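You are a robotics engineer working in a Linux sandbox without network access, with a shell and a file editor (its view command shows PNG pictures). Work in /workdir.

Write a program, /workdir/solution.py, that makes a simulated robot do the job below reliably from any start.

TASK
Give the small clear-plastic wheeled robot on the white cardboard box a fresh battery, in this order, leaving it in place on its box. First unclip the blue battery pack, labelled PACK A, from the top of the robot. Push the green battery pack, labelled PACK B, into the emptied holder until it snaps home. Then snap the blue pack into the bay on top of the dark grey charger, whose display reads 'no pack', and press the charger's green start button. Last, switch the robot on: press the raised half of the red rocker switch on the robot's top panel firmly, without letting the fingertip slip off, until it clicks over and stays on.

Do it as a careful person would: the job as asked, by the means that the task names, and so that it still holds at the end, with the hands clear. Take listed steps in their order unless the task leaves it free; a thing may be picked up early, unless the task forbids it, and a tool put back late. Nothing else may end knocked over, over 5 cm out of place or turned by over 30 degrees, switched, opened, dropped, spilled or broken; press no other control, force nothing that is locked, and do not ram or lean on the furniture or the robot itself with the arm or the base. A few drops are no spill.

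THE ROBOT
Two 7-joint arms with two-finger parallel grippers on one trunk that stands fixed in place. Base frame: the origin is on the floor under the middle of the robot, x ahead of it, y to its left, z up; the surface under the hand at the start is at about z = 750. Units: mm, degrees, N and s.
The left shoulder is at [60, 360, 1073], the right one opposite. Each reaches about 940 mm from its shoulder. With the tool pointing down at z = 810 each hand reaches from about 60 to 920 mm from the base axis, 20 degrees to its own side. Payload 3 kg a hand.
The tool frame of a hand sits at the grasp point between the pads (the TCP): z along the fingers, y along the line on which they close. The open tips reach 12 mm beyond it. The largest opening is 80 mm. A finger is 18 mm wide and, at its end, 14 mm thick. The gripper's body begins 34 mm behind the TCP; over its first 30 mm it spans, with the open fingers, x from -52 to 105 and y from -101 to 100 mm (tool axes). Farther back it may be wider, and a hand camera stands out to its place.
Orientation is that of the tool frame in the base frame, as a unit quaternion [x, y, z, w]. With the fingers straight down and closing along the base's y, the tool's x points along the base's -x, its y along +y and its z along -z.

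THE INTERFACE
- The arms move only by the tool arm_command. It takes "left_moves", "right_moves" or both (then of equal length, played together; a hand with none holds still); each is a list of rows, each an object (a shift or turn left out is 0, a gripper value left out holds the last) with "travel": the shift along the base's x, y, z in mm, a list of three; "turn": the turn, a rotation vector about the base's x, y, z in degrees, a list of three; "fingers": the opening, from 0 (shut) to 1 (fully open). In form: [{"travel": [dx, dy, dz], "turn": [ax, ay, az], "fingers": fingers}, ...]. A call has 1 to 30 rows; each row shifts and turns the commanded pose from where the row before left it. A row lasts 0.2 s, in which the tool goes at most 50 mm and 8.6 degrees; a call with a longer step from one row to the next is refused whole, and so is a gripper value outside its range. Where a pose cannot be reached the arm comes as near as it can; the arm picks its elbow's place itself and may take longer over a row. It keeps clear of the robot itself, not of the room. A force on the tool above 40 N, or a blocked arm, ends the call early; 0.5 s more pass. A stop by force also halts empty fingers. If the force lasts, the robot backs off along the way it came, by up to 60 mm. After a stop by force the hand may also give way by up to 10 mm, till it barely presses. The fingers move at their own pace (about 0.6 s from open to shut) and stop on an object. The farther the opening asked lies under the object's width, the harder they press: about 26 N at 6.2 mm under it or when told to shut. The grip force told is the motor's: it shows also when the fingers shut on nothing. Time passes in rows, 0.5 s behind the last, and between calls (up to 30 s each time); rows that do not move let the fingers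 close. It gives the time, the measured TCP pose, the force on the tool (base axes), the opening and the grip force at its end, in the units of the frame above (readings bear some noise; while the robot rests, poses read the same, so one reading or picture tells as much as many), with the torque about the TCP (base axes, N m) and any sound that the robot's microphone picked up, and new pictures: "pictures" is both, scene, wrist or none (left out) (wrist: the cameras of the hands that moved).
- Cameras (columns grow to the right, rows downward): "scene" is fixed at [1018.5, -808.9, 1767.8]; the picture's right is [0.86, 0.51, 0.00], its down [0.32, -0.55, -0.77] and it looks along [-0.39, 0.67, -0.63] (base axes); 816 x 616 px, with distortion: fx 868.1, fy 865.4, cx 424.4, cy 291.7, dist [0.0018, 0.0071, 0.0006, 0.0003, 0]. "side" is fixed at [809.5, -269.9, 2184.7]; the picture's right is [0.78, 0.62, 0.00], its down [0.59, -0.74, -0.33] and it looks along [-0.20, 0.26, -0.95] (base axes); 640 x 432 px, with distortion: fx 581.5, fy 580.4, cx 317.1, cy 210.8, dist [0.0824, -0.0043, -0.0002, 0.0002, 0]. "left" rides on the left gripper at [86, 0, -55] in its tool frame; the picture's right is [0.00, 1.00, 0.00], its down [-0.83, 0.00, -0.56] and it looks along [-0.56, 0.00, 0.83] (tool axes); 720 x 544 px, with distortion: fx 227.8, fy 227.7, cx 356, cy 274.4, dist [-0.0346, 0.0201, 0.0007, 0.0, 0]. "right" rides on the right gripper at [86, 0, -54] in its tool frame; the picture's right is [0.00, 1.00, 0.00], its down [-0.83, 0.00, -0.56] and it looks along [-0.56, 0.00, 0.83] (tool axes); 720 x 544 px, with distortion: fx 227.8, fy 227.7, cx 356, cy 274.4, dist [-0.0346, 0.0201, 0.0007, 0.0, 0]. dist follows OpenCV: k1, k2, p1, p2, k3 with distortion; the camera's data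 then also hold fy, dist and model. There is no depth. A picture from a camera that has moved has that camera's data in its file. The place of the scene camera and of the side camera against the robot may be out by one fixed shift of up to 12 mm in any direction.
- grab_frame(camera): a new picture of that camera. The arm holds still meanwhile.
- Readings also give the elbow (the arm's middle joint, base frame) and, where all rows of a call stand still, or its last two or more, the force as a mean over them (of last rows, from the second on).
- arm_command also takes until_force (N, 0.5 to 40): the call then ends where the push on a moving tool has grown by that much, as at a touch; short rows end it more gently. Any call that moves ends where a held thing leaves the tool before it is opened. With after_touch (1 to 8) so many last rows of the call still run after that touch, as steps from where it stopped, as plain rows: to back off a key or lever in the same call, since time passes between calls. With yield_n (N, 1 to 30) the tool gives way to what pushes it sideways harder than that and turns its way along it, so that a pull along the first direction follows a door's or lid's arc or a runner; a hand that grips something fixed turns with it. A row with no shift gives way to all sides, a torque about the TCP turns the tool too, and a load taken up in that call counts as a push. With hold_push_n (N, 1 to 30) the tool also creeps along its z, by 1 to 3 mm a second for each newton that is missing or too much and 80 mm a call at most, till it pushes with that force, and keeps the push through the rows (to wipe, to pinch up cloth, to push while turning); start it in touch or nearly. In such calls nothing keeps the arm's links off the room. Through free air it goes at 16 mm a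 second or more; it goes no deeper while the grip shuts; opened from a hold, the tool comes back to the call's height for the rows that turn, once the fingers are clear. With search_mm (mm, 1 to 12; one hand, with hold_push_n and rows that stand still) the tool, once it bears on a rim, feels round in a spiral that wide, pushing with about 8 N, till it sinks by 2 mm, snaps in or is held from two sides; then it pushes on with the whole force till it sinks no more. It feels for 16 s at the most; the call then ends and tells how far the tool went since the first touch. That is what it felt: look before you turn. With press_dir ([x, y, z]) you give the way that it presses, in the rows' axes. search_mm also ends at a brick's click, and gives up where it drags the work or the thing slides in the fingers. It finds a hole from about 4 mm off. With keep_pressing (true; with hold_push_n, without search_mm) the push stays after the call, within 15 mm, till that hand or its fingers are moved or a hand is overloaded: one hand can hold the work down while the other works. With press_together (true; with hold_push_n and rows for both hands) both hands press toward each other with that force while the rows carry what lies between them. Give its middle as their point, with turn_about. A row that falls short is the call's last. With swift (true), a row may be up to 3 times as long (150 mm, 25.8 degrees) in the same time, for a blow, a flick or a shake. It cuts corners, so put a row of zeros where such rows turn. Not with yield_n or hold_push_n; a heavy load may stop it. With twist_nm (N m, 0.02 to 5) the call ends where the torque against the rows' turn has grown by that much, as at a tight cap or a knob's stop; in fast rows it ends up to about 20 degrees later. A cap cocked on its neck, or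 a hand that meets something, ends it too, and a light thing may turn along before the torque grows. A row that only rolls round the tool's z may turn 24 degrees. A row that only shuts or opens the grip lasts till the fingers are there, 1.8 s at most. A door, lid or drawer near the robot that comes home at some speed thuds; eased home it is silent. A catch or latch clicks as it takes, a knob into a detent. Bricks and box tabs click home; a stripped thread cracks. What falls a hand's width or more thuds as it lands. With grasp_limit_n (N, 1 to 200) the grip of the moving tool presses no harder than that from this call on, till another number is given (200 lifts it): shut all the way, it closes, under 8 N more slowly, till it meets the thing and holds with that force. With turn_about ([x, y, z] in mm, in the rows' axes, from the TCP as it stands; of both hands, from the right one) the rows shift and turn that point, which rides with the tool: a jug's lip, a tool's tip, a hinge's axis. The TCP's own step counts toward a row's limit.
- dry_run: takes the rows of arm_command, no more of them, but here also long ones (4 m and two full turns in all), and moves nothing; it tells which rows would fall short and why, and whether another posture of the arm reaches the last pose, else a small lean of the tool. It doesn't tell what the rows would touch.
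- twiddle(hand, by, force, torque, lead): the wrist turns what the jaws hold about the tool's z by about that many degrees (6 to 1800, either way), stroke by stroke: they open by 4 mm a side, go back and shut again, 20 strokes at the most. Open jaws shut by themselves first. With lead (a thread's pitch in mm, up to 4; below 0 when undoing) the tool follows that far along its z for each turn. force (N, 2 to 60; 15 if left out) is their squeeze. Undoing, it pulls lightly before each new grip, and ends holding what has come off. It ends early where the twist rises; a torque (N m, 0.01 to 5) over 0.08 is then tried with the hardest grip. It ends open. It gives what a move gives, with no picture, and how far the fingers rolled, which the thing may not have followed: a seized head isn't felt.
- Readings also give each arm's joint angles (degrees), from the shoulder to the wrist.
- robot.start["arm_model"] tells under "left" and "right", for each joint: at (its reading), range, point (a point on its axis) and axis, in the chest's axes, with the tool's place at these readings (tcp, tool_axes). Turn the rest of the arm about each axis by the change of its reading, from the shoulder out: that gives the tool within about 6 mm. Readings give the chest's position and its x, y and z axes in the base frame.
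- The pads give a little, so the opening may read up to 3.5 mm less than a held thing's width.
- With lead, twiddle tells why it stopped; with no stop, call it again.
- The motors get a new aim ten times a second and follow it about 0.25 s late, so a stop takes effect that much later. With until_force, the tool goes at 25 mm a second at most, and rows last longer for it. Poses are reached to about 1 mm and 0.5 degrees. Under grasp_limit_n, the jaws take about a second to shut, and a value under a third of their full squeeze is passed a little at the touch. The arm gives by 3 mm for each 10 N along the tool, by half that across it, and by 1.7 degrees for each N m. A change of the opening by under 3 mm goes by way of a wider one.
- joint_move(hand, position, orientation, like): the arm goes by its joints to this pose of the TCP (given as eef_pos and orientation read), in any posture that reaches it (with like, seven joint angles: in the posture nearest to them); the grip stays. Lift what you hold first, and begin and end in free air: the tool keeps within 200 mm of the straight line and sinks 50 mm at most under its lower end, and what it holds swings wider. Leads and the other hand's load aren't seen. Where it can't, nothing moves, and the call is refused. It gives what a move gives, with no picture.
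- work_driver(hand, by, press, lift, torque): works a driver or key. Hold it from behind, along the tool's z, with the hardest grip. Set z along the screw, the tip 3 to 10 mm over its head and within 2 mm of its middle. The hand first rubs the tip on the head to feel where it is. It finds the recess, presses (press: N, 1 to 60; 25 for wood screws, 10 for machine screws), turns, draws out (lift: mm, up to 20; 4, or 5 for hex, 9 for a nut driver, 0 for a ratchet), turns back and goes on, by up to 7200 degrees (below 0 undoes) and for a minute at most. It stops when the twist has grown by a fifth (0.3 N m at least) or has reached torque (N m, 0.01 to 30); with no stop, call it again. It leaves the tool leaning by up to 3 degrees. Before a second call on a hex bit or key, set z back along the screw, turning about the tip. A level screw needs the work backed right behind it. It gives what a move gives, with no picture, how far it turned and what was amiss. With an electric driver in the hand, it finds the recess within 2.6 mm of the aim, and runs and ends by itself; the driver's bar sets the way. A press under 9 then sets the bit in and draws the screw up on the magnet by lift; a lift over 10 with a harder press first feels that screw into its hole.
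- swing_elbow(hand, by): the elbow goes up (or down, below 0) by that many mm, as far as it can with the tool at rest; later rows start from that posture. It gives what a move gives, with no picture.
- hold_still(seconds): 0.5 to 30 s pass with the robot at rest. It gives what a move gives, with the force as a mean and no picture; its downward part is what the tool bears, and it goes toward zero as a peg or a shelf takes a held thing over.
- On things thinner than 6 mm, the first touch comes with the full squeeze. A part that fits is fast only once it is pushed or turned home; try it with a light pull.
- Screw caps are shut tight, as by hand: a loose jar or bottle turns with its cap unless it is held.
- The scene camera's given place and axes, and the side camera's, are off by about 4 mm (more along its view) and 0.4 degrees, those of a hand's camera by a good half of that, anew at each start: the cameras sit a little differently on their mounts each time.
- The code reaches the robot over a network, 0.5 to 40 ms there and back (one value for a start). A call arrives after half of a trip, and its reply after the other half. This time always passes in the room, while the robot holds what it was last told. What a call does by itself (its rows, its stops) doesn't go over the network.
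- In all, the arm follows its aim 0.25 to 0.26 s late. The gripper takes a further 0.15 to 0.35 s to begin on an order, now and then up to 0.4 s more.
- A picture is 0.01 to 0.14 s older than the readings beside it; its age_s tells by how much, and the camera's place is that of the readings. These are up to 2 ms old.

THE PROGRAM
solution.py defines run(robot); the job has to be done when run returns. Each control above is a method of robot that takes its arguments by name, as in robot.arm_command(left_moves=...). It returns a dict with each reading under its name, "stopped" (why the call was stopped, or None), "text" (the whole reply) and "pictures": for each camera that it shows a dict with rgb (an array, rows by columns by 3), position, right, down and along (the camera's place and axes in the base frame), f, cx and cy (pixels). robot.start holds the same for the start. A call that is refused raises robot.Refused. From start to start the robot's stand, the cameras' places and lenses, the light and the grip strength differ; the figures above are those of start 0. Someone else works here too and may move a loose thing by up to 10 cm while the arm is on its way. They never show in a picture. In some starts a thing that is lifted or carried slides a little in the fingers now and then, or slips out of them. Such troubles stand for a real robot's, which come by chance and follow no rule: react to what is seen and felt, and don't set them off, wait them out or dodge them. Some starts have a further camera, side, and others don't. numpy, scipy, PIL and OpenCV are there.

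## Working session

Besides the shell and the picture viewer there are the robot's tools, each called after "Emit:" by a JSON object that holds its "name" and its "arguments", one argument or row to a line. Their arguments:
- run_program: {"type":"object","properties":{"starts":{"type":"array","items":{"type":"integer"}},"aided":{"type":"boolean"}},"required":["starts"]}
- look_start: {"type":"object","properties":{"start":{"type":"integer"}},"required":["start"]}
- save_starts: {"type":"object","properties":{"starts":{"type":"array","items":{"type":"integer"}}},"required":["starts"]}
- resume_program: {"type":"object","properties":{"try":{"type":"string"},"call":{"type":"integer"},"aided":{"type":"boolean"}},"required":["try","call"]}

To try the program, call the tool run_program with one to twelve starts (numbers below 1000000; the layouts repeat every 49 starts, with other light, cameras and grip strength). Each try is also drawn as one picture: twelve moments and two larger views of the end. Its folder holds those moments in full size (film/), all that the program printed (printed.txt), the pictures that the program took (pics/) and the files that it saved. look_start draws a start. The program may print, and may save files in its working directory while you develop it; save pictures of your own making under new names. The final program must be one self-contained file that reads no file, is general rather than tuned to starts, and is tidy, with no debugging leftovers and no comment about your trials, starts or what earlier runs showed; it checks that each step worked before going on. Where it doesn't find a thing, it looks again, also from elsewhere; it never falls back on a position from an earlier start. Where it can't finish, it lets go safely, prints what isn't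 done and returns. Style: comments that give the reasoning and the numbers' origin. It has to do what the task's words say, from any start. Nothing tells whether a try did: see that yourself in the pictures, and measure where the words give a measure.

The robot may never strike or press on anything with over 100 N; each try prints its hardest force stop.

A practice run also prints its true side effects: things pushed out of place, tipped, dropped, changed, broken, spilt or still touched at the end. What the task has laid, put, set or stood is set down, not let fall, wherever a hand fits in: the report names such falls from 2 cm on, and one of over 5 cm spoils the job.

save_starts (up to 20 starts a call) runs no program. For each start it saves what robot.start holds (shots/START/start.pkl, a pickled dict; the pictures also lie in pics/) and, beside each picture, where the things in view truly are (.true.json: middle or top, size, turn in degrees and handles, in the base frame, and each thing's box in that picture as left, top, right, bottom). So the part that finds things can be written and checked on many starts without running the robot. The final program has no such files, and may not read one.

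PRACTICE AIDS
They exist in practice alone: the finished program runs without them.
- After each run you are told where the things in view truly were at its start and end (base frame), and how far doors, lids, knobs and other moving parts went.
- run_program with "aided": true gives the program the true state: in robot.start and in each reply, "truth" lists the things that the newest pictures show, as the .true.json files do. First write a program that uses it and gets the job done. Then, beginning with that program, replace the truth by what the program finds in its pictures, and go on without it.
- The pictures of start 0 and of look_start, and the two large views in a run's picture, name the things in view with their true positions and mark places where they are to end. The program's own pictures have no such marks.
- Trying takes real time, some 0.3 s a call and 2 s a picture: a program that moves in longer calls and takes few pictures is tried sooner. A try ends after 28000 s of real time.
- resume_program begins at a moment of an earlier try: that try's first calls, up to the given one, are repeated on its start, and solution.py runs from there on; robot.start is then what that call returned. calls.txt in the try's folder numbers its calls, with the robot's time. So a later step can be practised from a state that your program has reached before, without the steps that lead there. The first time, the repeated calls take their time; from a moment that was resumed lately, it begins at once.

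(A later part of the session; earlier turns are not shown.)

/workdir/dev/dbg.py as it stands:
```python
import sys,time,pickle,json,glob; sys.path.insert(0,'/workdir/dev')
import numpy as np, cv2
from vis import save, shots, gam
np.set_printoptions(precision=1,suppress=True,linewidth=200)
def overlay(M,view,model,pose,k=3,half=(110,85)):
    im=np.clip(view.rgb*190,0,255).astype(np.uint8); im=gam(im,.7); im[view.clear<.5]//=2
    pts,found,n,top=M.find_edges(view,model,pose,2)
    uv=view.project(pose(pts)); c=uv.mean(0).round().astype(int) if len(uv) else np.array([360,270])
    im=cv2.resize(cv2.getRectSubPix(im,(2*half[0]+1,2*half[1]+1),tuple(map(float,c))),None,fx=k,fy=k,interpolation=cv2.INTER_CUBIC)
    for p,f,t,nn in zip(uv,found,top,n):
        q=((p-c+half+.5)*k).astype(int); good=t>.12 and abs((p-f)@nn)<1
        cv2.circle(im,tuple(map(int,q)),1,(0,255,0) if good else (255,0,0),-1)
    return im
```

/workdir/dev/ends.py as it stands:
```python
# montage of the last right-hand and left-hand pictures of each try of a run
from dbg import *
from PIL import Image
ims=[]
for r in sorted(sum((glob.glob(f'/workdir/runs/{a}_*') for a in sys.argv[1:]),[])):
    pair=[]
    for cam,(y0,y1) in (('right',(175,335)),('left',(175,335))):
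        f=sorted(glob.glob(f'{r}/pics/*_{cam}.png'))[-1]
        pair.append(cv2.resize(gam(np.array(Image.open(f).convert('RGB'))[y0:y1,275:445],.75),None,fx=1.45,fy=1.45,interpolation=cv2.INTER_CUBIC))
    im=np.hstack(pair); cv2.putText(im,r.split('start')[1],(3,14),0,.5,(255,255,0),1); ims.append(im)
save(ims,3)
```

Emit:
{"name": "run_program", "arguments": {
  "starts": [41,42,43,44,45,5150,60606,123457,246813,700001,818183,999999]
}}

```text
start 41: the program ran to its end; ended at 239 s after 168 calls; force stops 0; side effects: none; picture: runs/050_start41/film.png
truly, at the start (base frame, mm): wheeled chassis middle [831.0, 288.0, 857.0], turned -90.0 degrees; pack charger middle [612.0, -200.0, 774.0], turned -90.0 degrees; charger start button middle [583.0, -239.0, 785.0], slid to -0.0 (shut 0.0, open 2.0); chassis power switch middle [808.0, 316.0, 924.0], turned to -12.0 degrees (shut -12.0, open 12.0); speed dial middle [807.0, 250.0, 928.0], turned to 0.0 degrees (shut 0.0, open 270.0); roller button middle [804.0, 296.0, 922.0], slid to -0.0 (shut 0.0, open 2.0); kick button middle [804.0, 276.0, 922.0], slid to -0.0 (shut 0.0, open 2.0); zero button middle [836.0, 312.0, 922.0], slid to -0.0 (shut 0.0, open 2.0); battery pack middle [874.0, 282.0, 930.0], turned -90.0 degrees; wooden gear middle [758.0, 331.0, 837.0], turned to 0.0 degrees (shut 0.0, open 360.0)
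truly, at the end (base frame, mm): wheeled chassis middle [832.0, 289.0, 857.0], turned -90.0 degrees; pack charger middle [612.0, -200.0, 774.0], turned -90.0 degrees; charger start button middle [582.0, -239.0, 785.0], slid to -0.0 (shut 0.0, open 2.0); chassis power switch middle [809.0, 317.0, 924.0], turned to 12.0 degrees (shut -12.0, open 12.0); blue spare wheel middle [560.0, 415.0, 758.0], turned -90.0 degrees; orange ball middle [575.0, 280.0, 785.0], turned -90.0 degrees; board on its block middle [560.0, -390.0, 757.0], turned -90.0 degrees; soldering iron middle [651.0, -530.0, 791.0], turned 0.0 degrees; white spare wheel middle [585.0, 490.0, 758.0], turned -90.0 degrees; motor lead middle [541.0, -293.0, 751.0], turned -65.0 degrees; parts dish middle [575.0, 280.0, 767.0], turned -90.0 degrees; pack charger plug middle [740.0, -360.0, 835.0], turned -90.0 degrees; roller button middle [805.0, 297.0, 922.0], slid to -0.0 (shut 0.0, open 2.0); kick button middle [805.0, 277.0, 922.0], slid to -0.0 (shut 0.0, open 2.0); battery pack middle [636.0, -200.0, 800.0], turned -90.0 degrees; soldering switch middle [580.0, -698.0, 829.0], turned to -12.0 degrees (shut -12.0, open 12.0)
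truly, parts that move: charger start button slides from 0 (shut) to 2 (open) mm: -0 at the start, -0 to 2 on the way, -0 at the end; chassis power switch turns from -12 (shut) to 12 (open) degrees: -12 at the start, -12 to 12 on the way, 12 at the end; speed dial turns from 0 (shut) to 270 (open) degrees: 0 at the start, 0 to 0 on the way, 0 at the end; roller button slides from 0 (shut) to 2 (open) mm: -0 at the start, -0 to -0 on the way, -0 at the end; kick button slides from 0 (shut) to 2 (open) mm: -0 at the start, -0 to -0 on the way, -0 at the end; zero button slides from 0 (shut) to 2 (open) mm: -0 at the start, -0 to -0 on the way, -0 at the end; wooden gear turns from 0 (shut) to 360 (open) degrees: 0 at the start, 0 to 0 on the way, -0 at the end; soldering switch turns from -12 (shut) to 12 (open) degrees: -12 at the start, -12 to -12 on the way, -12 at the end
Trouble: the charger's display does not show charging.
Done: pack B is in the robot, pack A is charging and the robot is on.

start 42: the program ran to its end; ended at 240 s after 170 calls; force stops 0; side effects: none; picture: runs/050_start42/film.png
truly, at the start (base frame, mm): wheeled chassis middle [831.0, 288.0, 857.0], turned -90.0 degrees; pack charger middle [612.0, -200.0, 774.0], turned -90.0 degrees; charger start button middle [583.0, -239.0, 785.0], slid to -0.0 (shut 0.0, open 2.0); chassis power switch middle [808.0, 316.0, 924.0], turned to -12.0 degrees (shut -12.0, open 12.0); roller button middle [804.0, 296.0, 922.0], slid to -0.0 (shut 0.0, open 2.0); kick button middle [804.0, 276.0, 922.0], slid to -0.0 (shut 0.0, open 2.0); speed dial middle [807.0, 250.0, 928.0], turned to 0.0 degrees (shut 0.0, open 270.0); orange ball middle [575.0, 280.0, 785.0], turned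 -90.0 degrees; zero button middle [836.0, 312.0, 922.0], slid to -0.0 (shut 0.0, open 2.0); wooden gear middle [758.0, 331.0, 837.0], turned to 0.0 degrees (shut 0.0, open 360.0); parts dish middle [575.0, 280.0, 767.0], turned -90.0 degrees; dribbler roller middle [760.0, 279.0, 828.0], turned to -0.0 degrees (shut 0.0, open 360.0); blue spare wheel middle [560.0, 415.0, 758.0], turned -90.0 degrees; battery pack middle [874.0, 282.0, 930.0], turned -90.0 degrees
truly, at the end (base frame, mm): wheeled chassis middle [832.0, 288.0, 857.0], turned -90.0 degrees; pack charger middle [612.0, -199.0, 774.0], turned -90.0 degrees; charger start button middle [582.0, -237.0, 785.0], slid to -0.0 (shut 0.0, open 2.0); chassis power switch middle [809.0, 317.0, 924.0], turned to 12.0 degrees (shut -12.0, open 12.0); blue spare wheel middle [560.0, 415.0, 758.0], turned -90.0 degrees; orange ball middle [575.0, 280.0, 785.0], turned -90.0 degrees; board on its block middle [560.0, -390.0, 757.0], turned -90.0 degrees; soldering iron middle [651.0, -530.0, 791.0], turned 0.0 degrees; white spare wheel middle [585.0, 490.0, 758.0], turned -90.0 degrees; motor lead middle [541.0, -293.0, 751.0], turned -65.0 degrees; parts dish middle [575.0, 280.0, 767.0], turned -90.0 degrees; pack charger plug middle [740.0, -360.0, 835.0], turned -90.0 degrees; roller button middle [805.0, 297.0, 922.0], slid to -0.0 (shut 0.0, open 2.0); wooden gear middle [758.0, 332.0, 837.0], turned to 0.0 degrees (shut 0.0, open 360.0); soldering switch middle [580.0, -698.0, 829.0], turned to -12.0 degrees (shut -12.0, open 12.0); kick button middle [805.0, 277.0, 922.0], slid to -0.0 (shut 0.0, open 2.0)
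truly, parts that move: charger start button slides from 0 (shut) to 2 (open) mm: -0 at the start, -0 to 2 on the way, -0 at the end; chassis power switch turns from -12 (shut) to 12 (open) degrees: -12 at the start, -12 to 12 on the way, 12 at the end; roller button slides from 0 (shut) to 2 (open) mm: -0 at the start, -0 to -0 on the way, -0 at the end; kick button slides from 0 (shut) to 2 (open) mm: -0 at the start, -0 to -0 on the way, -0 at the end; speed dial turns from 0 (shut) to 270 (open) degrees: 0 at the start, 0 to 0 on the way, 0 at the end; zero button slides from 0 (shut) to 2 (open) mm: -0 at the start, -0 to -0 on the way, -0 at the end; wooden gear turns from 0 (shut) to 360 (open) degrees: 0 at the start, 0 to 0 on the way, 0 at the end; dribbler roller turns from 0 (shut) to 360 (open) degrees: -0 at the start, -0 to -0 on the way, -0 at the end
Trouble: the charger's display does not show charging.
Done: pack B is in the robot, pack A is charging and the robot is on.

start 43: the program ran to its end; ended at 267 s after 240 calls; force stops 0; side effects: none; picture: runs/050_start43/film.png
truly, at the start (base frame, mm): wheeled chassis middle [831.0, 288.0, 857.0], turned -90.0 degrees; pack charger middle [612.0, -200.0, 774.0], turned -90.0 degrees; charger start button middle [583.0, -239.0, 785.0], slid to -0.0 (shut 0.0, open 2.0); chassis power switch middle [808.0, 316.0, 924.0], turned to -12.0 degrees (shut -12.0, open 12.0); orange ball middle [575.0, 280.0, 785.0], turned -90.0 degrees; roller button middle [804.0, 296.0, 922.0], slid to -0.0 (shut 0.0, open 2.0); kick button middle [804.0, 276.0, 922.0], slid to -0.0 (shut 0.0, open 2.0); speed dial middle [807.0, 250.0, 928.0], turned to 0.0 degrees (shut 0.0, open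 270.0); parts dish middle [575.0, 280.0, 767.0], turned -90.0 degrees; zero button middle [836.0, 312.0, 922.0], slid to -0.0 (shut 0.0, open 2.0); wheel brush middle [570.0, 175.0, 767.0], turned -10.0 degrees; blue spare wheel middle [560.0, 415.0, 758.0], turned -90.0 degrees; wooden gear middle [758.0, 331.0, 837.0], turned to 0.0 degrees (shut 0.0, open 360.0)
truly, at the end (base frame, mm): wheeled chassis middle [832.0, 288.0, 857.0], turned -90.0 degrees; pack charger middle [612.0, -200.0, 774.0], turned -90.0 degrees; charger start button middle [582.0, -239.0, 785.0], slid to -0.0 (shut 0.0, open 2.0); chassis power switch middle [809.0, 316.0, 924.0], turned to 12.0 degrees (shut -12.0, open 12.0); blue spare wheel middle [560.0, 415.0, 758.0], turned -90.0 degrees; orange ball middle [575.0, 280.0, 785.0], turned -90.0 degrees; board on its block middle [560.0, -390.0, 757.0], turned -90.0 degrees; soldering iron middle [651.0, -530.0, 791.0], turned 0.0 degrees; white spare wheel middle [585.0, 490.0, 758.0], turned -90.0 degrees; motor lead middle [541.0, -293.0, 751.0], turned -65.0 degrees; parts dish middle [575.0, 280.0, 767.0], turned -90.0 degrees; pack charger plug middle [740.0, -360.0, 835.0], turned -90.0 degrees; roller button middle [805.0, 296.0, 922.0], slid to -0.0 (shut 0.0, open 2.0); wooden gear middle [759.0, 332.0, 838.0], turned to -0.0 degrees (shut 0.0, open 360.0); battery pack middle [636.0, -200.0, 800.0], turned -90.0 degrees; kick button middle [805.0, 276.0, 922.0], slid to -0.0 (shut 0.0, open 2.0)
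truly, parts that move: charger start button slides from 0 (shut) to 2 (open) mm: -0 at the start, -0 to 2 on the way, -0 at the end; chassis power switch turns from -12 (shut) to 12 (open) degrees: -12 at the start, -12 to 12 on the way, 12 at the end; roller button slides from 0 (shut) to 2 (open) mm: -0 at the start, -0 to -0 on the way, -0 at the end; kick button slides from 0 (shut) to 2 (open) mm: -0 at the start, -0 to -0 on the way, -0 at the end; speed dial turns from 0 (shut) to 270 (open) degrees: 0 at the start, 0 to 0 on the way, 0 at the end; zero button slides from 0 (shut) to 2 (open) mm: -0 at the start, -0 to -0 on the way, -0 at the end; wooden gear turns from 0 (shut) to 360 (open) degrees: 0 at the start, 0 to 0 on the way, -0 at the end; soldering switch turns from -12 (shut) to 12 (open) degrees: -12 at the start, -12 to -12 on the way, -12 at the end
Trouble: the left hand has fallen short.
Done: pack B is in the robot, pack A is charging and the robot is on.

start 44: the program ran to its end; ended at 219 s after 154 calls; force stops 0; side effects: none; picture: runs/050_start44/film.png
truly, at the start (base frame, mm): wheeled chassis middle [831.0, 288.0, 857.0], turned -90.0 degrees; pack charger middle [612.0, -200.0, 774.0], turned -90.0 degrees; charger start button middle [583.0, -239.0, 785.0], slid to -0.0 (shut 0.0, open 2.0); chassis power switch middle [808.0, 316.0, 924.0], turned to -12.0 degrees (shut -12.0, open 12.0); roller button middle [804.0, 296.0, 922.0], slid to -0.0 (shut 0.0, open 2.0); kick button middle [804.0, 276.0, 922.0], slid to -0.0 (shut 0.0, open 2.0); speed dial middle [807.0, 250.0, 928.0], turned to 0.0 degrees (shut 0.0, open 270.0); zero button middle [836.0, 312.0, 922.0], slid to -0.0 (shut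 0.0, open 2.0); battery pack middle [874.0, 282.0, 930.0], turned -90.0 degrees; wooden gear middle [758.0, 331.0, 837.0], turned to 0.0 degrees (shut 0.0, open 360.0); dribbler roller middle [760.0, 279.0, 828.0], turned to -0.0 degrees (shut 0.0, open 360.0); orange ball middle [575.0, 280.0, 785.0], turned -90.0 degrees
truly, at the end (base frame, mm): wheeled chassis middle [831.0, 286.0, 857.0], turned -90.0 degrees; pack charger middle [611.0, -200.0, 774.0], turned -90.0 degrees; charger start button middle [582.0, -239.0, 785.0], slid to -0.0 (shut 0.0, open 2.0); chassis power switch middle [808.0, 314.0, 924.0], turned to 12.0 degrees (shut -12.0, open 12.0); blue spare wheel middle [560.0, 415.0, 758.0], turned -90.0 degrees; orange ball middle [575.0, 280.0, 785.0], turned -90.0 degrees; board on its block middle [560.0, -390.0, 757.0], turned -90.0 degrees; soldering iron middle [651.0, -530.0, 791.0], turned 0.0 degrees; white spare wheel middle [585.0, 490.0, 758.0], turned -90.0 degrees; motor lead middle [541.0, -293.0, 751.0], turned -65.0 degrees; parts dish middle [575.0, 280.0, 767.0], turned -90.0 degrees; pack charger plug middle [740.0, -360.0, 835.0], turned -90.0 degrees; roller button middle [804.0, 294.0, 922.0], slid to -0.0 (shut 0.0, open 2.0); wooden gear middle [758.0, 330.0, 837.0], turned to 0.0 degrees (shut 0.0, open 360.0); soldering switch middle [580.0, -698.0, 829.0], turned to -12.0 degrees (shut -12.0, open 12.0); kick button middle [804.0, 274.0, 922.0], slid to -0.0 (shut 0.0, open 2.0)
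truly, parts that move: charger start button slides from 0 (shut) to 2 (open) mm: -0 at the start, -0 to 2 on the way, -0 at the end; chassis power switch turns from -12 (shut) to 12 (open) degrees: -12 at the start, -12 to 12 on the way, 12 at the end; roller button slides from 0 (shut) to 2 (open) mm: -0 at the start, -0 to -0 on the way, -0 at the end; kick button slides from 0 (shut) to 2 (open) mm: -0 at the start, -0 to -0 on the way, -0 at the end; speed dial turns from 0 (shut) to 270 (open) degrees: 0 at the start, 0 to 0 on the way, 0 at the end; zero button slides from 0 (shut) to 2 (open) mm: -0 at the start, -0 to -0 on the way, -0 at the end; wooden gear turns from 0 (shut) to 360 (open) degrees: 0 at the start, 0 to 0 on the way, 0 at the end; dribbler roller turns from 0 (shut) to 360 (open) degrees: -0 at the start, -0 to -0 on the way, -0 at the end
Done: pack B is in the robot, pack A is charging and the robot is on.

start 45: the program ran to its end; ended at 216 s after 152 calls; force stops 0; side effects: none; picture: runs/050_start45/film.png
truly, at the start (base frame, mm): wheeled chassis middle [831.0, 288.0, 857.0], turned -90.0 degrees; pack charger middle [612.0, -200.0, 774.0], turned -90.0 degrees; charger start button middle [583.0, -239.0, 785.0], slid to -0.0 (shut 0.0, open 2.0); chassis power switch middle [808.0, 316.0, 924.0], turned to -12.0 degrees (shut -12.0, open 12.0); pack charger plug middle [740.0, -360.0, 835.0], turned -90.0 degrees; orange ball middle [575.0, 280.0, 785.0], turned -90.0 degrees; speed dial middle [807.0, 250.0, 928.0], turned to 0.0 degrees (shut 0.0, open 270.0); kick button middle [804.0, 276.0, 922.0], slid to -0.0 (shut 0.0, open 2.0); roller button middle [804.0, 296.0, 922.0], slid to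 -0.0 (shut 0.0, open 2.0); parts dish middle [575.0, 280.0, 767.0], turned -90.0 degrees; wheel brush middle [570.0, 175.0, 767.0], turned -10.0 degrees
truly, at the end (base frame, mm): wheeled chassis middle [832.0, 288.0, 857.0], turned -90.0 degrees; pack charger middle [612.0, -200.0, 774.0], turned -90.0 degrees; charger start button middle [583.0, -239.0, 785.0], slid to -0.0 (shut 0.0, open 2.0); chassis power switch middle [809.0, 316.0, 924.0], turned to 12.0 degrees (shut -12.0, open 12.0); blue spare wheel middle [560.0, 415.0, 758.0], turned -90.0 degrees; orange ball middle [575.0, 280.0, 785.0], turned -90.0 degrees; board on its block middle [560.0, -390.0, 757.0], turned -90.0 degrees; soldering iron middle [651.0, -530.0, 791.0], turned 0.0 degrees; white spare wheel middle [585.0, 490.0, 758.0], turned -90.0 degrees; parts dish middle [575.0, 280.0, 767.0], turned -90.0 degrees; motor lead middle [541.0, -293.0, 751.0], turned -65.0 degrees; pack charger plug middle [740.0, -360.0, 835.0], turned -90.0 degrees; roller button middle [805.0, 296.0, 922.0], slid to -0.0 (shut 0.0, open 2.0); wooden gear middle [758.0, 332.0, 837.0], turned to 0.0 degrees (shut 0.0, open 360.0); soldering switch middle [580.0, -698.0, 829.0], turned to -12.0 degrees (shut -12.0, open 12.0); kick button middle [805.0, 276.0, 922.0], slid to -0.0 (shut 0.0, open 2.0)
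truly, parts that move: charger start button slides from 0 (shut) to 2 (open) mm: -0 at the start, -0 to 2 on the way, -0 at the end; chassis power switch turns from -12 (shut) to 12 (open) degrees: -12 at the start, -12 to 12 on the way, 12 at the end; speed dial turns from 0 (shut) to 270 (open) degrees: 0 at the start, 0 to 0 on the way, 0 at the end; kick button slides from 0 (shut) to 2 (open) mm: -0 at the start, -0 to -0 on the way, -0 at the end; roller button slides from 0 (shut) to 2 (open) mm: -0 at the start, -0 to -0 on the way, -0 at the end; soldering switch turns from -12 (shut) to 12 (open) degrees: -12 at the start, -12 to -12 on the way, -12 at the end; zero button slides from 0 (shut) to 2 (open) mm: -0 at the start, -0 to -0 on the way, -0 at the end; dribbler roller turns from 0 (shut) to 360 (open) degrees: -0 at the start, -0 to -0 on the way, -0 at the end
Done: pack B is in the robot, pack A is charging and the robot is on.

start 5150: the program ran to its end; ended at 221 s after 151 calls; force stops 0; side effects: none; picture: runs/050_start5150/film.png
truly, at the start (base frame, mm): wheeled chassis middle [781.0, 288.0, 857.0], turned -90.0 degrees; pack charger middle [562.0, -200.0, 774.0], turned -90.0 degrees; charger start button middle [533.0, -239.0, 785.0], slid to -0.0 (shut 0.0, open 2.0); chassis power switch middle [758.0, 316.0, 924.0], turned to -12.0 degrees (shut -12.0, open 12.0); roller button middle [754.0, 296.0, 922.0], slid to -0.0 (shut 0.0, open 2.0); speed dial middle [757.0, 250.0, 928.0], turned to 0.0 degrees (shut 0.0, open 270.0); kick button middle [754.0, 276.0, 922.0], slid to -0.0 (shut 0.0, open 2.0); zero button middle [786.0, 312.0, 922.0], slid to -0.0 (shut 0.0, open 2.0); battery pack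 middle [824.0, 282.0, 930.0], turned -90.0 degrees; pack charger plug middle [690.0, -360.0, 835.0], turned -90.0 degrees; wooden gear middle [708.0, 331.0, 837.0], turned to 0.0 degrees (shut 0.0, open 360.0)
truly, at the end (base frame, mm): wheeled chassis middle [782.0, 289.0, 857.0], turned -89.0 degrees; pack charger middle [562.0, -200.0, 774.0], turned -90.0 degrees; charger start button middle [533.0, -239.0, 785.0], slid to -0.0 (shut 0.0, open 2.0); chassis power switch middle [759.0, 317.0, 924.0], turned to 12.0 degrees (shut -12.0, open 12.0); blue spare wheel middle [510.0, 415.0, 758.0], turned -90.0 degrees; orange ball middle [525.0, 280.0, 785.0], turned -90.0 degrees; board on its block middle [510.0, -390.0, 757.0], turned -90.0 degrees; pack charger plug middle [690.0, -360.0, 835.0], turned -90.0 degrees; soldering iron middle [601.0, -530.0, 791.0], turned 0.0 degrees; white spare wheel middle [535.0, 490.0, 758.0], turned -90.0 degrees; roller button middle [755.0, 297.0, 922.0], slid to -0.0 (shut 0.0, open 2.0); kick button middle [755.0, 277.0, 922.0], slid to -0.0 (shut 0.0, open 2.0); parts dish middle [525.0, 280.0, 767.0], turned -90.0 degrees; motor lead middle [491.0, -293.0, 751.0], turned -65.0 degrees; speed dial middle [759.0, 251.0, 928.0], turned to 0.0 degrees (shut 0.0, open 270.0); zero button middle [787.0, 313.0, 922.0], slid to -0.0 (shut 0.0, open 2.0)
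truly, parts that move: charger start button slides from 0 (shut) to 2 (open) mm: -0 at the start, -0 to 2 on the way, -0 at the end; chassis power switch turns from -12 (shut) to 12 (open) degrees: -12 at the start, -12 to 12 on the way, 12 at the end; roller button slides from 0 (shut) to 2 (open) mm: -0 at the start, -0 to -0 on the way, -0 at the end; speed dial turns from 0 (shut) to 270 (open) degrees: 0 at the start, 0 to 0 on the way, 0 at the end; kick button slides from 0 (shut) to 2 (open) mm: -0 at the start, -0 to -0 on the way, -0 at the end; zero button slides from 0 (shut) to 2 (open) mm: -0 at the start, -0 to -0 on the way, -0 at the end; wooden gear turns from 0 (shut) to 360 (open) degrees: 0 at the start, 0 to 0 on the way, -0 at the end; soldering switch turns from -12 (shut) to 12 (open) degrees: -12 at the start, -12 to -12 on the way, -12 at the end
Done: pack B is in the robot, pack A is charging and the robot is on.

start 60606: the program ran to its end; ended at 211 s after 149 calls; force stops 0; side effects: none; picture: runs/050_start60606/film.png
truly, at the start (base frame, mm): wheeled chassis middle [831.0, 288.0, 857.0], turned -90.0 degrees; pack charger middle [612.0, -200.0, 774.0], turned -90.0 degrees; charger start button middle [583.0, -239.0, 785.0], slid to -0.0 (shut 0.0, open 2.0); chassis power switch middle [808.0, 316.0, 924.0], turned to -12.0 degrees (shut -12.0, open 12.0); pack charger plug middle [740.0, -360.0, 835.0], turned -90.0 degrees; motor lead middle [541.0, -293.0, 751.0], turned -65.0 degrees
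truly, at the end (base frame, mm): wheeled chassis middle [832.0, 287.0, 857.0], turned -90.0 degrees; pack charger middle [612.0, -200.0, 774.0], turned -90.0 degrees; charger start button middle [582.0, -239.0, 785.0], slid to -0.0 (shut 0.0, open 2.0); chassis power switch middle [809.0, 316.0, 924.0], turned to 12.0 degrees (shut -12.0, open 12.0); blue spare wheel middle [560.0, 415.0, 758.0], turned -90.0 degrees; board on its block middle [560.0, -390.0, 757.0], turned -90.0 degrees; orange ball middle [575.0, 280.0, 785.0], turned -90.0 degrees; soldering iron middle [651.0, -530.0, 791.0], turned 0.0 degrees; white spare wheel middle [585.0, 490.0, 758.0], turned -90.0 degrees; motor lead middle [541.0, -293.0, 751.0], turned -65.0 degrees; parts dish middle [575.0, 280.0, 767.0], turned -90.0 degrees; pack charger plug middle [740.0, -360.0, 835.0], turned -90.0 degrees; roller button middle [805.0, 296.0, 922.0], slid to -0.0 (shut 0.0, open 2.0); soldering switch middle [580.0, -698.0, 829.0], turned to -12.0 degrees (shut -12.0, open 12.0); battery pack middle [636.0, -200.0, 800.0], turned -90.0 degrees; wooden gear middle [759.0, 331.0, 837.0], turned to 0.0 degrees (shut 0.0, open 360.0)
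truly, parts that move: charger start button slides from 0 (shut) to 2 (open) mm: -0 at the start, -0 to 2 on the way, -0 at the end; chassis power switch turns from -12 (shut) to 12 (open) degrees: -12 at the start, -12 to 12 on the way, 12 at the end; soldering switch turns from -12 (shut) to 12 (open) degrees: -12 at the start, -12 to -12 on the way, -12 at the end; speed dial turns from 0 (shut) to 270 (open) degrees: 0 at the start, 0 to 0 on the way, 0 at the end; kick button slides from 0 (shut) to 2 (open) mm: -0 at the start, -0 to -0 on the way, -0 at the end; roller button slides from 0 (shut) to 2 (open) mm: -0 at the start, -0 to -0 on the way, -0 at the end; zero button slides from 0 (shut) to 2 (open) mm: -0 at the start, -0 to -0 on the way, -0 at the end; dribbler roller turns from 0 (shut) to 360 (open) degrees: -0 at the start, -0 to -0 on the way, -0 at the end
Done: pack B is in the robot, pack A is charging and the robot is on.

start 123457: the program ran to its end; ended at 218 s after 144 calls; force stops 0; side effects: none; picture: runs/050_start123457/film.png
truly, at the start (base frame, mm): wheeled chassis middle [881.0, 238.0, 857.0], turned -90.0 degrees; pack charger middle [662.0, -250.0, 774.0], turned -90.0 degrees; charger start button middle [633.0, -289.0, 785.0], slid to -0.0 (shut 0.0, open 2.0); chassis power switch middle [858.0, 266.0, 924.0], turned to -12.0 degrees (shut -12.0, open 12.0); orange ball middle [625.0, 230.0, 785.0], turned -90.0 degrees
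truly, at the end (base frame, mm): wheeled chassis middle [883.0, 237.0, 857.0], turned -90.0 degrees; pack charger middle [661.0, -250.0, 774.0], turned -90.0 degrees; charger start button middle [632.0, -289.0, 785.0], slid to -0.0 (shut 0.0, open 2.0); chassis power switch middle [859.0, 266.0, 924.0], turned to 12.0 degrees (shut -12.0, open 12.0); board on its block middle [610.0, -440.0, 757.0], turned -90.0 degrees; blue spare wheel middle [610.0, 365.0, 758.0], turned -90.0 degrees; motor lead middle [591.0, -343.0, 751.0], turned -65.0 degrees; white spare wheel middle [635.0, 440.0, 758.0], turned -90.0 degrees; orange ball middle [625.0, 230.0, 785.0], turned -90.0 degrees; battery pack middle [686.0, -250.0, 800.0], turned -90.0 degrees; soldering iron middle [701.0, -580.0, 791.0], turned 0.0 degrees; pack charger plug middle [790.0, -410.0, 835.0], turned -90.0 degrees; parts dish middle [625.0, 230.0, 767.0], turned -90.0 degrees
truly, parts that move: charger start button slides from 0 (shut) to 2 (open) mm: -0 at the start, -0 to 2 on the way, -0 at the end; chassis power switch turns from -12 (shut) to 12 (open) degrees: -12 at the start, -12 to 12 on the way, 12 at the end; speed dial turns from 0 (shut) to 270 (open) degrees: 0 at the start, 0 to 0 on the way, 0 at the end; kick button slides from 0 (shut) to 2 (open) mm: -0 at the start, -0 to -0 on the way, -0 at the end; roller button slides from 0 (shut) to 2 (open) mm: -0 at the start, -0 to -0 on the way, -0 at the end; zero button slides from 0 (shut) to 2 (open) mm: -0 at the start, -0 to -0 on the way, -0 at the end; wooden gear turns from 0 (shut) to 360 (open) degrees: 0 at the start, 0 to 0 on the way, 0 at the end; dribbler roller turns from 0 (shut) to 360 (open) degrees: -0 at the start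, -0 to -0 on the way, -0 at the end
Done: pack B is in the robot, pack A is charging and the robot is on.

start 246813: the program ran to its end; ended at 216 s after 161 calls; force stops 0; side effects: none; picture: runs/050_start246813/film.png
truly, at the start (base frame, mm): wheeled chassis middle [781.0, 288.0, 857.0], turned -90.0 degrees; pack charger middle [562.0, -200.0, 774.0], turned -90.0 degrees; charger start button middle [533.0, -239.0, 785.0], slid to -0.0 (shut 0.0, open 2.0); chassis power switch middle [758.0, 316.0, 924.0], turned to -12.0 degrees (shut -12.0, open 12.0); roller button middle [754.0, 296.0, 922.0], slid to -0.0 (shut 0.0, open 2.0); kick button middle [754.0, 276.0, 922.0], slid to -0.0 (shut 0.0, open 2.0); speed dial middle [757.0, 250.0, 928.0], turned to 0.0 degrees (shut 0.0, open 270.0); zero button middle [786.0, 312.0, 922.0], slid to -0.0 (shut 0.0, open 2.0); battery pack middle [824.0, 282.0, 930.0], turned -90.0 degrees; wooden gear middle [708.0, 331.0, 837.0], turned to 0.0 degrees (shut 0.0, open 360.0); dribbler roller middle [710.0, 279.0, 828.0], turned to -0.0 degrees (shut 0.0, open 360.0); spoked wheel middle [730.0, 361.0, 806.0], turned to 0.0 degrees (shut 0.0, open 360.0); kicker plate middle [724.0, 280.0, 802.0], slid to -0.0 (shut 0.0, open 12.0); orange ball middle [525.0, 280.0, 785.0], turned -90.0 degrees; parts dish middle [525.0, 280.0, 767.0], turned -90.0 degrees; second spoked wheel middle [738.0, 194.0, 806.0], turned to -0.0 degrees (shut 0.0, open 360.0)
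truly, at the end (base frame, mm): wheeled chassis middle [783.0, 288.0, 857.0], turned -90.0 degrees; pack charger middle [562.0, -200.0, 774.0], turned -90.0 degrees; charger start button middle [533.0, -239.0, 785.0], slid to -0.0 (shut 0.0, open 2.0); chassis power switch middle [759.0, 316.0, 924.0], turned to 12.0 degrees (shut -12.0, open 12.0); blue spare wheel middle [510.0, 415.0, 758.0], turned -90.0 degrees; orange ball middle [525.0, 280.0, 785.0], turned -90.0 degrees; board on its block middle [510.0, -390.0, 757.0], turned -90.0 degrees; soldering iron middle [601.0, -530.0, 791.0], turned 0.0 degrees; pack charger plug middle [690.0, -360.0, 835.0], turned -90.0 degrees; white spare wheel middle [535.0, 490.0, 758.0], turned -90.0 degrees; roller button middle [755.0, 296.0, 922.0], slid to -0.0 (shut 0.0, open 2.0); motor lead middle [491.0, -293.0, 751.0], turned -65.0 degrees; kick button middle [755.0, 276.0, 922.0], slid to -0.0 (shut 0.0, open 2.0); parts dish middle [525.0, 280.0, 767.0], turned -90.0 degrees; wooden gear middle [709.0, 331.0, 837.0], turned to 0.0 degrees (shut 0.0, open 360.0); speed dial middle [758.0, 250.0, 928.0], turned to 0.0 degrees (shut 0.0, open 270.0)
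truly, parts that move: charger start button slides from 0 (shut) to 2 (open) mm: -0 at the start, -0 to 2 on the way, -0 at the end; chassis power switch turns from -12 (shut) to 12 (open) degrees: -12 at the start, -12 to 12 on the way, 12 at the end; roller button slides from 0 (shut) to 2 (open) mm: -0 at the start, -0 to -0 on the way, -0 at the end; kick button slides from 0 (shut) to 2 (open) mm: -0 at the start, -0 to -0 on the way, -0 at the end; speed dial turns from 0 (shut) to 270 (open) degrees: 0 at the start, 0 to 0 on the way, 0 at the end; zero button slides from 0 (shut) to 2 (open) mm: -0 at the start, -0 to -0 on the way, -0 at the end; wooden gear turns from 0 (shut) to 360 (open) degrees: 0 at the start, 0 to 0 on the way, 0 at the end; dribbler roller turns from 0 (shut) to 360 (open) degrees: -0 at the start, -0 to -0 on the way, -0 at the end
Done: pack B is in the robot, pack A is charging and the robot is on.

start 700001: the program ran to its end; ended at 219 s after 156 calls; force stops 0; side effects: none; picture: runs/050_start700001/film.png
truly, at the start (base frame, mm): wheeled chassis middle [831.0, 288.0, 857.0], turned -90.0 degrees; pack charger middle [612.0, -200.0, 774.0], turned -90.0 degrees; charger start button middle [583.0, -239.0, 785.0], slid to -0.0 (shut 0.0, open 2.0); chassis power switch middle [808.0, 316.0, 924.0], turned to -12.0 degrees (shut -12.0, open 12.0); roller button middle [804.0, 296.0, 922.0], slid to -0.0 (shut 0.0, open 2.0); kick button middle [804.0, 276.0, 922.0], slid to -0.0 (shut 0.0, open 2.0); speed dial middle [807.0, 250.0, 928.0], turned to 0.0 degrees (shut 0.0, open 270.0); zero button middle [836.0, 312.0, 922.0], slid to -0.0 (shut 0.0, open 2.0); battery pack middle [874.0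, 282.0, 930.0], turned -90.0 degrees; wooden gear middle [758.0, 331.0, 837.0], turned to 0.0 degrees (shut 0.0, open 360.0)
truly, at the end (base frame, mm): wheeled chassis middle [831.0, 287.0, 857.0], turned -90.0 degrees; pack charger middle [612.0, -200.0, 774.0], turned -90.0 degrees; charger start button middle [583.0, -239.0, 785.0], slid to -0.0 (shut 0.0, open 2.0); chassis power switch middle [808.0, 315.0, 924.0], turned to 12.0 degrees (shut -12.0, open 12.0); blue spare wheel middle [560.0, 415.0, 758.0], turned -90.0 degrees; orange ball middle [575.0, 280.0, 785.0], turned -90.0 degrees; board on its block middle [560.0, -390.0, 757.0], turned -90.0 degrees; soldering iron middle [651.0, -530.0, 791.0], turned 0.0 degrees; white spare wheel middle [585.0, 490.0, 758.0], turned -90.0 degrees; motor lead middle [541.0, -293.0, 751.0], turned -65.0 degrees; parts dish middle [575.0, 280.0, 767.0], turned -90.0 degrees; pack charger plug middle [740.0, -360.0, 835.0], turned -90.0 degrees; roller button middle [804.0, 295.0, 922.0], slid to -0.0 (shut 0.0, open 2.0); wooden gear middle [758.0, 331.0, 837.0], turned to -0.0 degrees (shut 0.0, open 360.0); battery pack middle [637.0, -200.0, 800.0], turned -90.0 degrees; soldering switch middle [580.0, -698.0, 829.0], turned to -12.0 degrees (shut -12.0, open 12.0)
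truly, parts that move: charger start button slides from 0 (shut) to 2 (open) mm: -0 at the start, -0 to 2 on the way, -0 at the end; chassis power switch turns from -12 (shut) to 12 (open) degrees: -12 at the start, -12 to 12 on the way, 12 at the end; roller button slides from 0 (shut) to 2 (open) mm: -0 at the start, -0 to -0 on the way, -0 at the end; kick button slides from 0 (shut) to 2 (open) mm: -0 at the start, -0 to -0 on the way, -0 at the end; speed dial turns from 0 (shut) to 270 (open) degrees: 0 at the start, 0 to 0 on the way, 0 at the end; zero button slides from 0 (shut) to 2 (open) mm: -0 at the start, -0 to -0 on the way, -0 at the end; wooden gear turns from 0 (shut) to 360 (open) degrees: 0 at the start, 0 to 0 on the way, -0 at the end; soldering switch turns from -12 (shut) to 12 (open) degrees: -12 at the start, -12 to -12 on the way, -12 at the end
Done: pack B is in the robot, pack A is charging and the robot is on.

start 818183: the program ran to its end; ended at 209 s after 141 calls; force stops 0; side effects: none; picture: runs/050_start818183/film.png
truly, at the start (base frame, mm): wheeled chassis middle [881.0, 238.0, 857.0], turned -90.0 degrees; pack charger middle [662.0, -250.0, 774.0], turned -90.0 degrees; charger start button middle [633.0, -289.0, 785.0], slid to -0.0 (shut 0.0, open 2.0); chassis power switch middle [858.0, 266.0, 924.0], turned to -12.0 degrees (shut -12.0, open 12.0); roller button middle [854.0, 246.0, 922.0], slid to -0.0 (shut 0.0, open 2.0); kick button middle [854.0, 226.0, 922.0], slid to -0.0 (shut 0.0, open 2.0); speed dial middle [857.0, 200.0, 928.0], turned to 0.0 degrees (shut 0.0, open 270.0); zero button middle [886.0, 262.0, 922.0], slid to -0.0 (shut 0.0, open 2.0); orange ball middle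 [625.0, 230.0, 785.0], turned -90.0 degrees; wooden gear middle [808.0, 281.0, 837.0], turned to 0.0 degrees (shut 0.0, open 360.0); battery pack middle [924.0, 232.0, 930.0], turned -90.0 degrees; dribbler roller middle [810.0, 229.0, 828.0], turned to -0.0 degrees (shut 0.0, open 360.0); parts dish middle [625.0, 230.0, 767.0], turned -90.0 degrees; wheel brush middle [620.0, 125.0, 767.0], turned -10.0 degrees
truly, at the end (base frame, mm): wheeled chassis middle [883.0, 237.0, 857.0], turned -90.0 degrees; pack charger middle [662.0, -250.0, 774.0], turned -90.0 degrees; charger start button middle [632.0, -289.0, 785.0], slid to -0.0 (shut 0.0, open 2.0); chassis power switch middle [859.0, 266.0, 924.0], turned to 12.0 degrees (shut -12.0, open 12.0); board on its block middle [610.0, -440.0, 757.0], turned -90.0 degrees; blue spare wheel middle [610.0, 365.0, 758.0], turned -90.0 degrees; motor lead middle [591.0, -343.0, 751.0], turned -65.0 degrees; white spare wheel middle [635.0, 440.0, 758.0], turned -90.0 degrees; orange ball middle [625.0, 230.0, 785.0], turned -90.0 degrees; battery pack middle [686.0, -250.0, 800.0], turned -90.0 degrees; soldering iron middle [701.0, -580.0, 791.0], turned 0.0 degrees; pack charger plug middle [790.0, -410.0, 835.0], turned -90.0 degrees; parts dish middle [625.0, 230.0, 767.0], turned -90.0 degrees
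truly, parts that move: charger start button slides from 0 (shut) to 2 (open) mm: -0 at the start, -0 to 2 on the way, -0 at the end; chassis power switch turns from -12 (shut) to 12 (open) degrees: -12 at the start, -12 to 12 on the way, 12 at the end; roller button slides from 0 (shut) to 2 (open) mm: -0 at the start, -0 to -0 on the way, -0 at the end; kick button slides from 0 (shut) to 2 (open) mm: -0 at the start, -0 to -0 on the way, -0 at the end; speed dial turns from 0 (shut) to 270 (open) degrees: 0 at the start, 0 to 0 on the way, 0 at the end; zero button slides from 0 (shut) to 2 (open) mm: -0 at the start, -0 to -0 on the way, -0 at the end; wooden gear turns from 0 (shut) to 360 (open) degrees: 0 at the start, 0 to 0 on the way, 0 at the end; dribbler roller turns from 0 (shut) to 360 (open) degrees: -0 at the start, -0 to -0 on the way, -0 at the end
Done: pack B is in the robot, pack A is charging and the robot is on.

start 999999: the program ran to its end; ended at 224 s after 155 calls; force stops 0; side effects: none; picture: runs/050_start999999/film.png
truly, at the start (base frame, mm): wheeled chassis middle [881.0, 288.0, 857.0], turned -90.0 degrees; pack charger middle [662.0, -200.0, 774.0], turned -90.0 degrees; charger start button middle [633.0, -239.0, 785.0], slid to -0.0 (shut 0.0, open 2.0); chassis power switch middle [858.0, 316.0, 924.0], turned to -12.0 degrees (shut -12.0, open 12.0); roller button middle [854.0, 296.0, 922.0], slid to -0.0 (shut 0.0, open 2.0); kick button middle [854.0, 276.0, 922.0], slid to -0.0 (shut 0.0, open 2.0); speed dial middle [857.0, 250.0, 928.0], turned to 0.0 degrees (shut 0.0, open 270.0); zero button middle [886.0, 312.0, 922.0], slid to -0.0 (shut 0.0, open 2.0)
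truly, at the end (base frame, mm): wheeled chassis middle [883.0, 287.0, 857.0], turned -90.0 degrees; pack charger middle [661.0, -200.0, 774.0], turned -91.0 degrees; charger start button middle [632.0, -239.0, 785.0], slid to -0.0 (shut 0.0, open 2.0); chassis power switch middle [860.0, 315.0, 924.0], turned to 12.0 degrees (shut -12.0, open 12.0); blue spare wheel middle [610.0, 415.0, 758.0], turned -90.0 degrees; orange ball middle [625.0, 280.0, 785.0], turned -90.0 degrees; board on its block middle [610.0, -390.0, 757.0], turned -90.0 degrees; white spare wheel middle [635.0, 490.0, 758.0], turned -90.0 degrees; motor lead middle [591.0, -293.0, 751.0], turned -65.0 degrees; soldering iron middle [701.0, -530.0, 791.0], turned 0.0 degrees; parts dish middle [625.0, 280.0, 767.0], turned -90.0 degrees; pack charger plug middle [790.0, -360.0, 835.0], turned -90.0 degrees; soldering switch middle [630.0, -698.0, 829.0], turned to -12.0 degrees (shut -12.0, open 12.0)
truly, parts that move: charger start button slides from 0 (shut) to 2 (open) mm: -0 at the start, -0 to 2 on the way, -0 at the end; chassis power switch turns from -12 (shut) to 12 (open) degrees: -12 at the start, -12 to 12 on the way, 12 at the end; roller button slides from 0 (shut) to 2 (open) mm: -0 at the start, -0 to -0 on the way, -0 at the end; kick button slides from 0 (shut) to 2 (open) mm: -0 at the start, -0 to -0 on the way, -0 at the end; speed dial turns from 0 (shut) to 270 (open) degrees: 0 at the start, 0 to 0 on the way, 0 at the end; zero button slides from 0 (shut) to 2 (open) mm: -0 at the start, -0 to -0 on the way, -0 at the end; soldering switch turns from -12 (shut) to 12 (open) degrees: -12 at the start, -12 to -12 on the way, -12 at the end; dribbler roller turns from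 0 (shut) to 360 (open) degrees: -0 at the start, -0 to -0 on the way, -0 at the end
Done: pack B is in the robot, pack A is charging and the robot is on.
```

```bash
cd /workdir; python dev/ends.py 050; grep -v dry_run runs/050_start43/calls.txt | awk '{printf "%s@%s%s ", $1,$2,($4=="arm_command"?"":"("$4")")}' | cut -c1-1100; echo; ls runs/050_start43/pics | grep png | tr '\n' ' '; echo; grep -B6 -A3 "fallen short" runs/049_start14/log.txt | cut -c1-140
```

```text
1@6.0 2@11.9 3@12.6 4@23.7 5@24.4 7@27.4 8@28.1 11@30.5 12@33.0 13@33.8 14@34.5 15@35.2 16@36.0 17@36.7 18@40.6 19@41.8(joint_move) 21@45.3 22@46.1 41@49.5 42@50.2 43@52.8 44@53.5 45@54.2 46@55.0 47@55.7 48@57.3 49@58.0 50@59.6 51@62.0 52@63.1 53@63.8 94@69.8 95@70.5 96@73.3 97@74.0 98@75.8 99@77.0 100@78.5 102@80.5 103@81.2 106@83.4 107@85.9 108@86.7 109@87.4 110@88.2 111@88.9 112@89.6 113@91.2 114@92.8 115@95.1 116@96.3 117@97.0 118@100.9 119@101.7 120@104.2 121@105.0 122@106.5 123@107.2 124@108.0 125@108.7 126@109.5 127@111.4 128@112.2 129@113.2 130@113.9 131@114.6 132@115.4 133@116.7 134@117.4 135@120.4 136@121.6 137@123.1 138@123.8 139@125.0 140@126.3 141@127.6 142@128.4 143@129.1 144@129.8 145@133.7 146@135.2 147@136.8 148@137.7 149@138.4 151@142.4 152@147.3 153@148.7 156@150.5 157@153.0 158@153.7 159@154.5 160@155.2 161@155.9 162@157.5 163@159.1 164@161.4 165@162.6 166@163.3 167@166.6 168@167.4 169@170.6 170@171.4 171@172.4 172@173.3 173@174.0 174@174.8 175@175.5 176@177.4 177@178.2 178@178.9 179@179.6 180@180.4 181@181.5 182@182.2 183@183.0 184@183.8 185@184.5 186@185.7 187@1

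000_left.png 000_right.png 000_scene.png 000_side.png 005_left.png 008_left.png 011_left.png 028_left.png 063_left.png 106_left.png 115_left.png 132_left.png 135_left.png 137_left.png 157_left.png 170_left.png 175_right.png 190_right.png 192_right.png 195_right.png 227_right.png 240_right.png 242_right.png 255_right.png 259_left.png 271_left.png 
survey pack B 0.94 [541.3, -4.6, 763.0] r[-0.0, -0.0, -91.4]
  #72 t116.0 ['pic']
approach pack B 0.95 [540.1, -4.9, 763.0] r[-0.0, -0.0, -91.6]
take left [0.0, 0.0, 0.0] r[-0.0, -0.0, 0.0] 72.00 skew 0.00
  #85 t131.2 ['pic']
held 0.94 [1.6, -0.1, 0.2] r[-0.4, -0.1, 0.0]
Trouble: the left hand has fallen short.
spot [420.0, 217.0, 763.2] r[-0.3, 0.1, -0.0] 26.00
  #104 t146.8 ['pic']
held 0.95 [1.6, -0.0, 0.2] r[-0.1, -0.5, 0.4]
```

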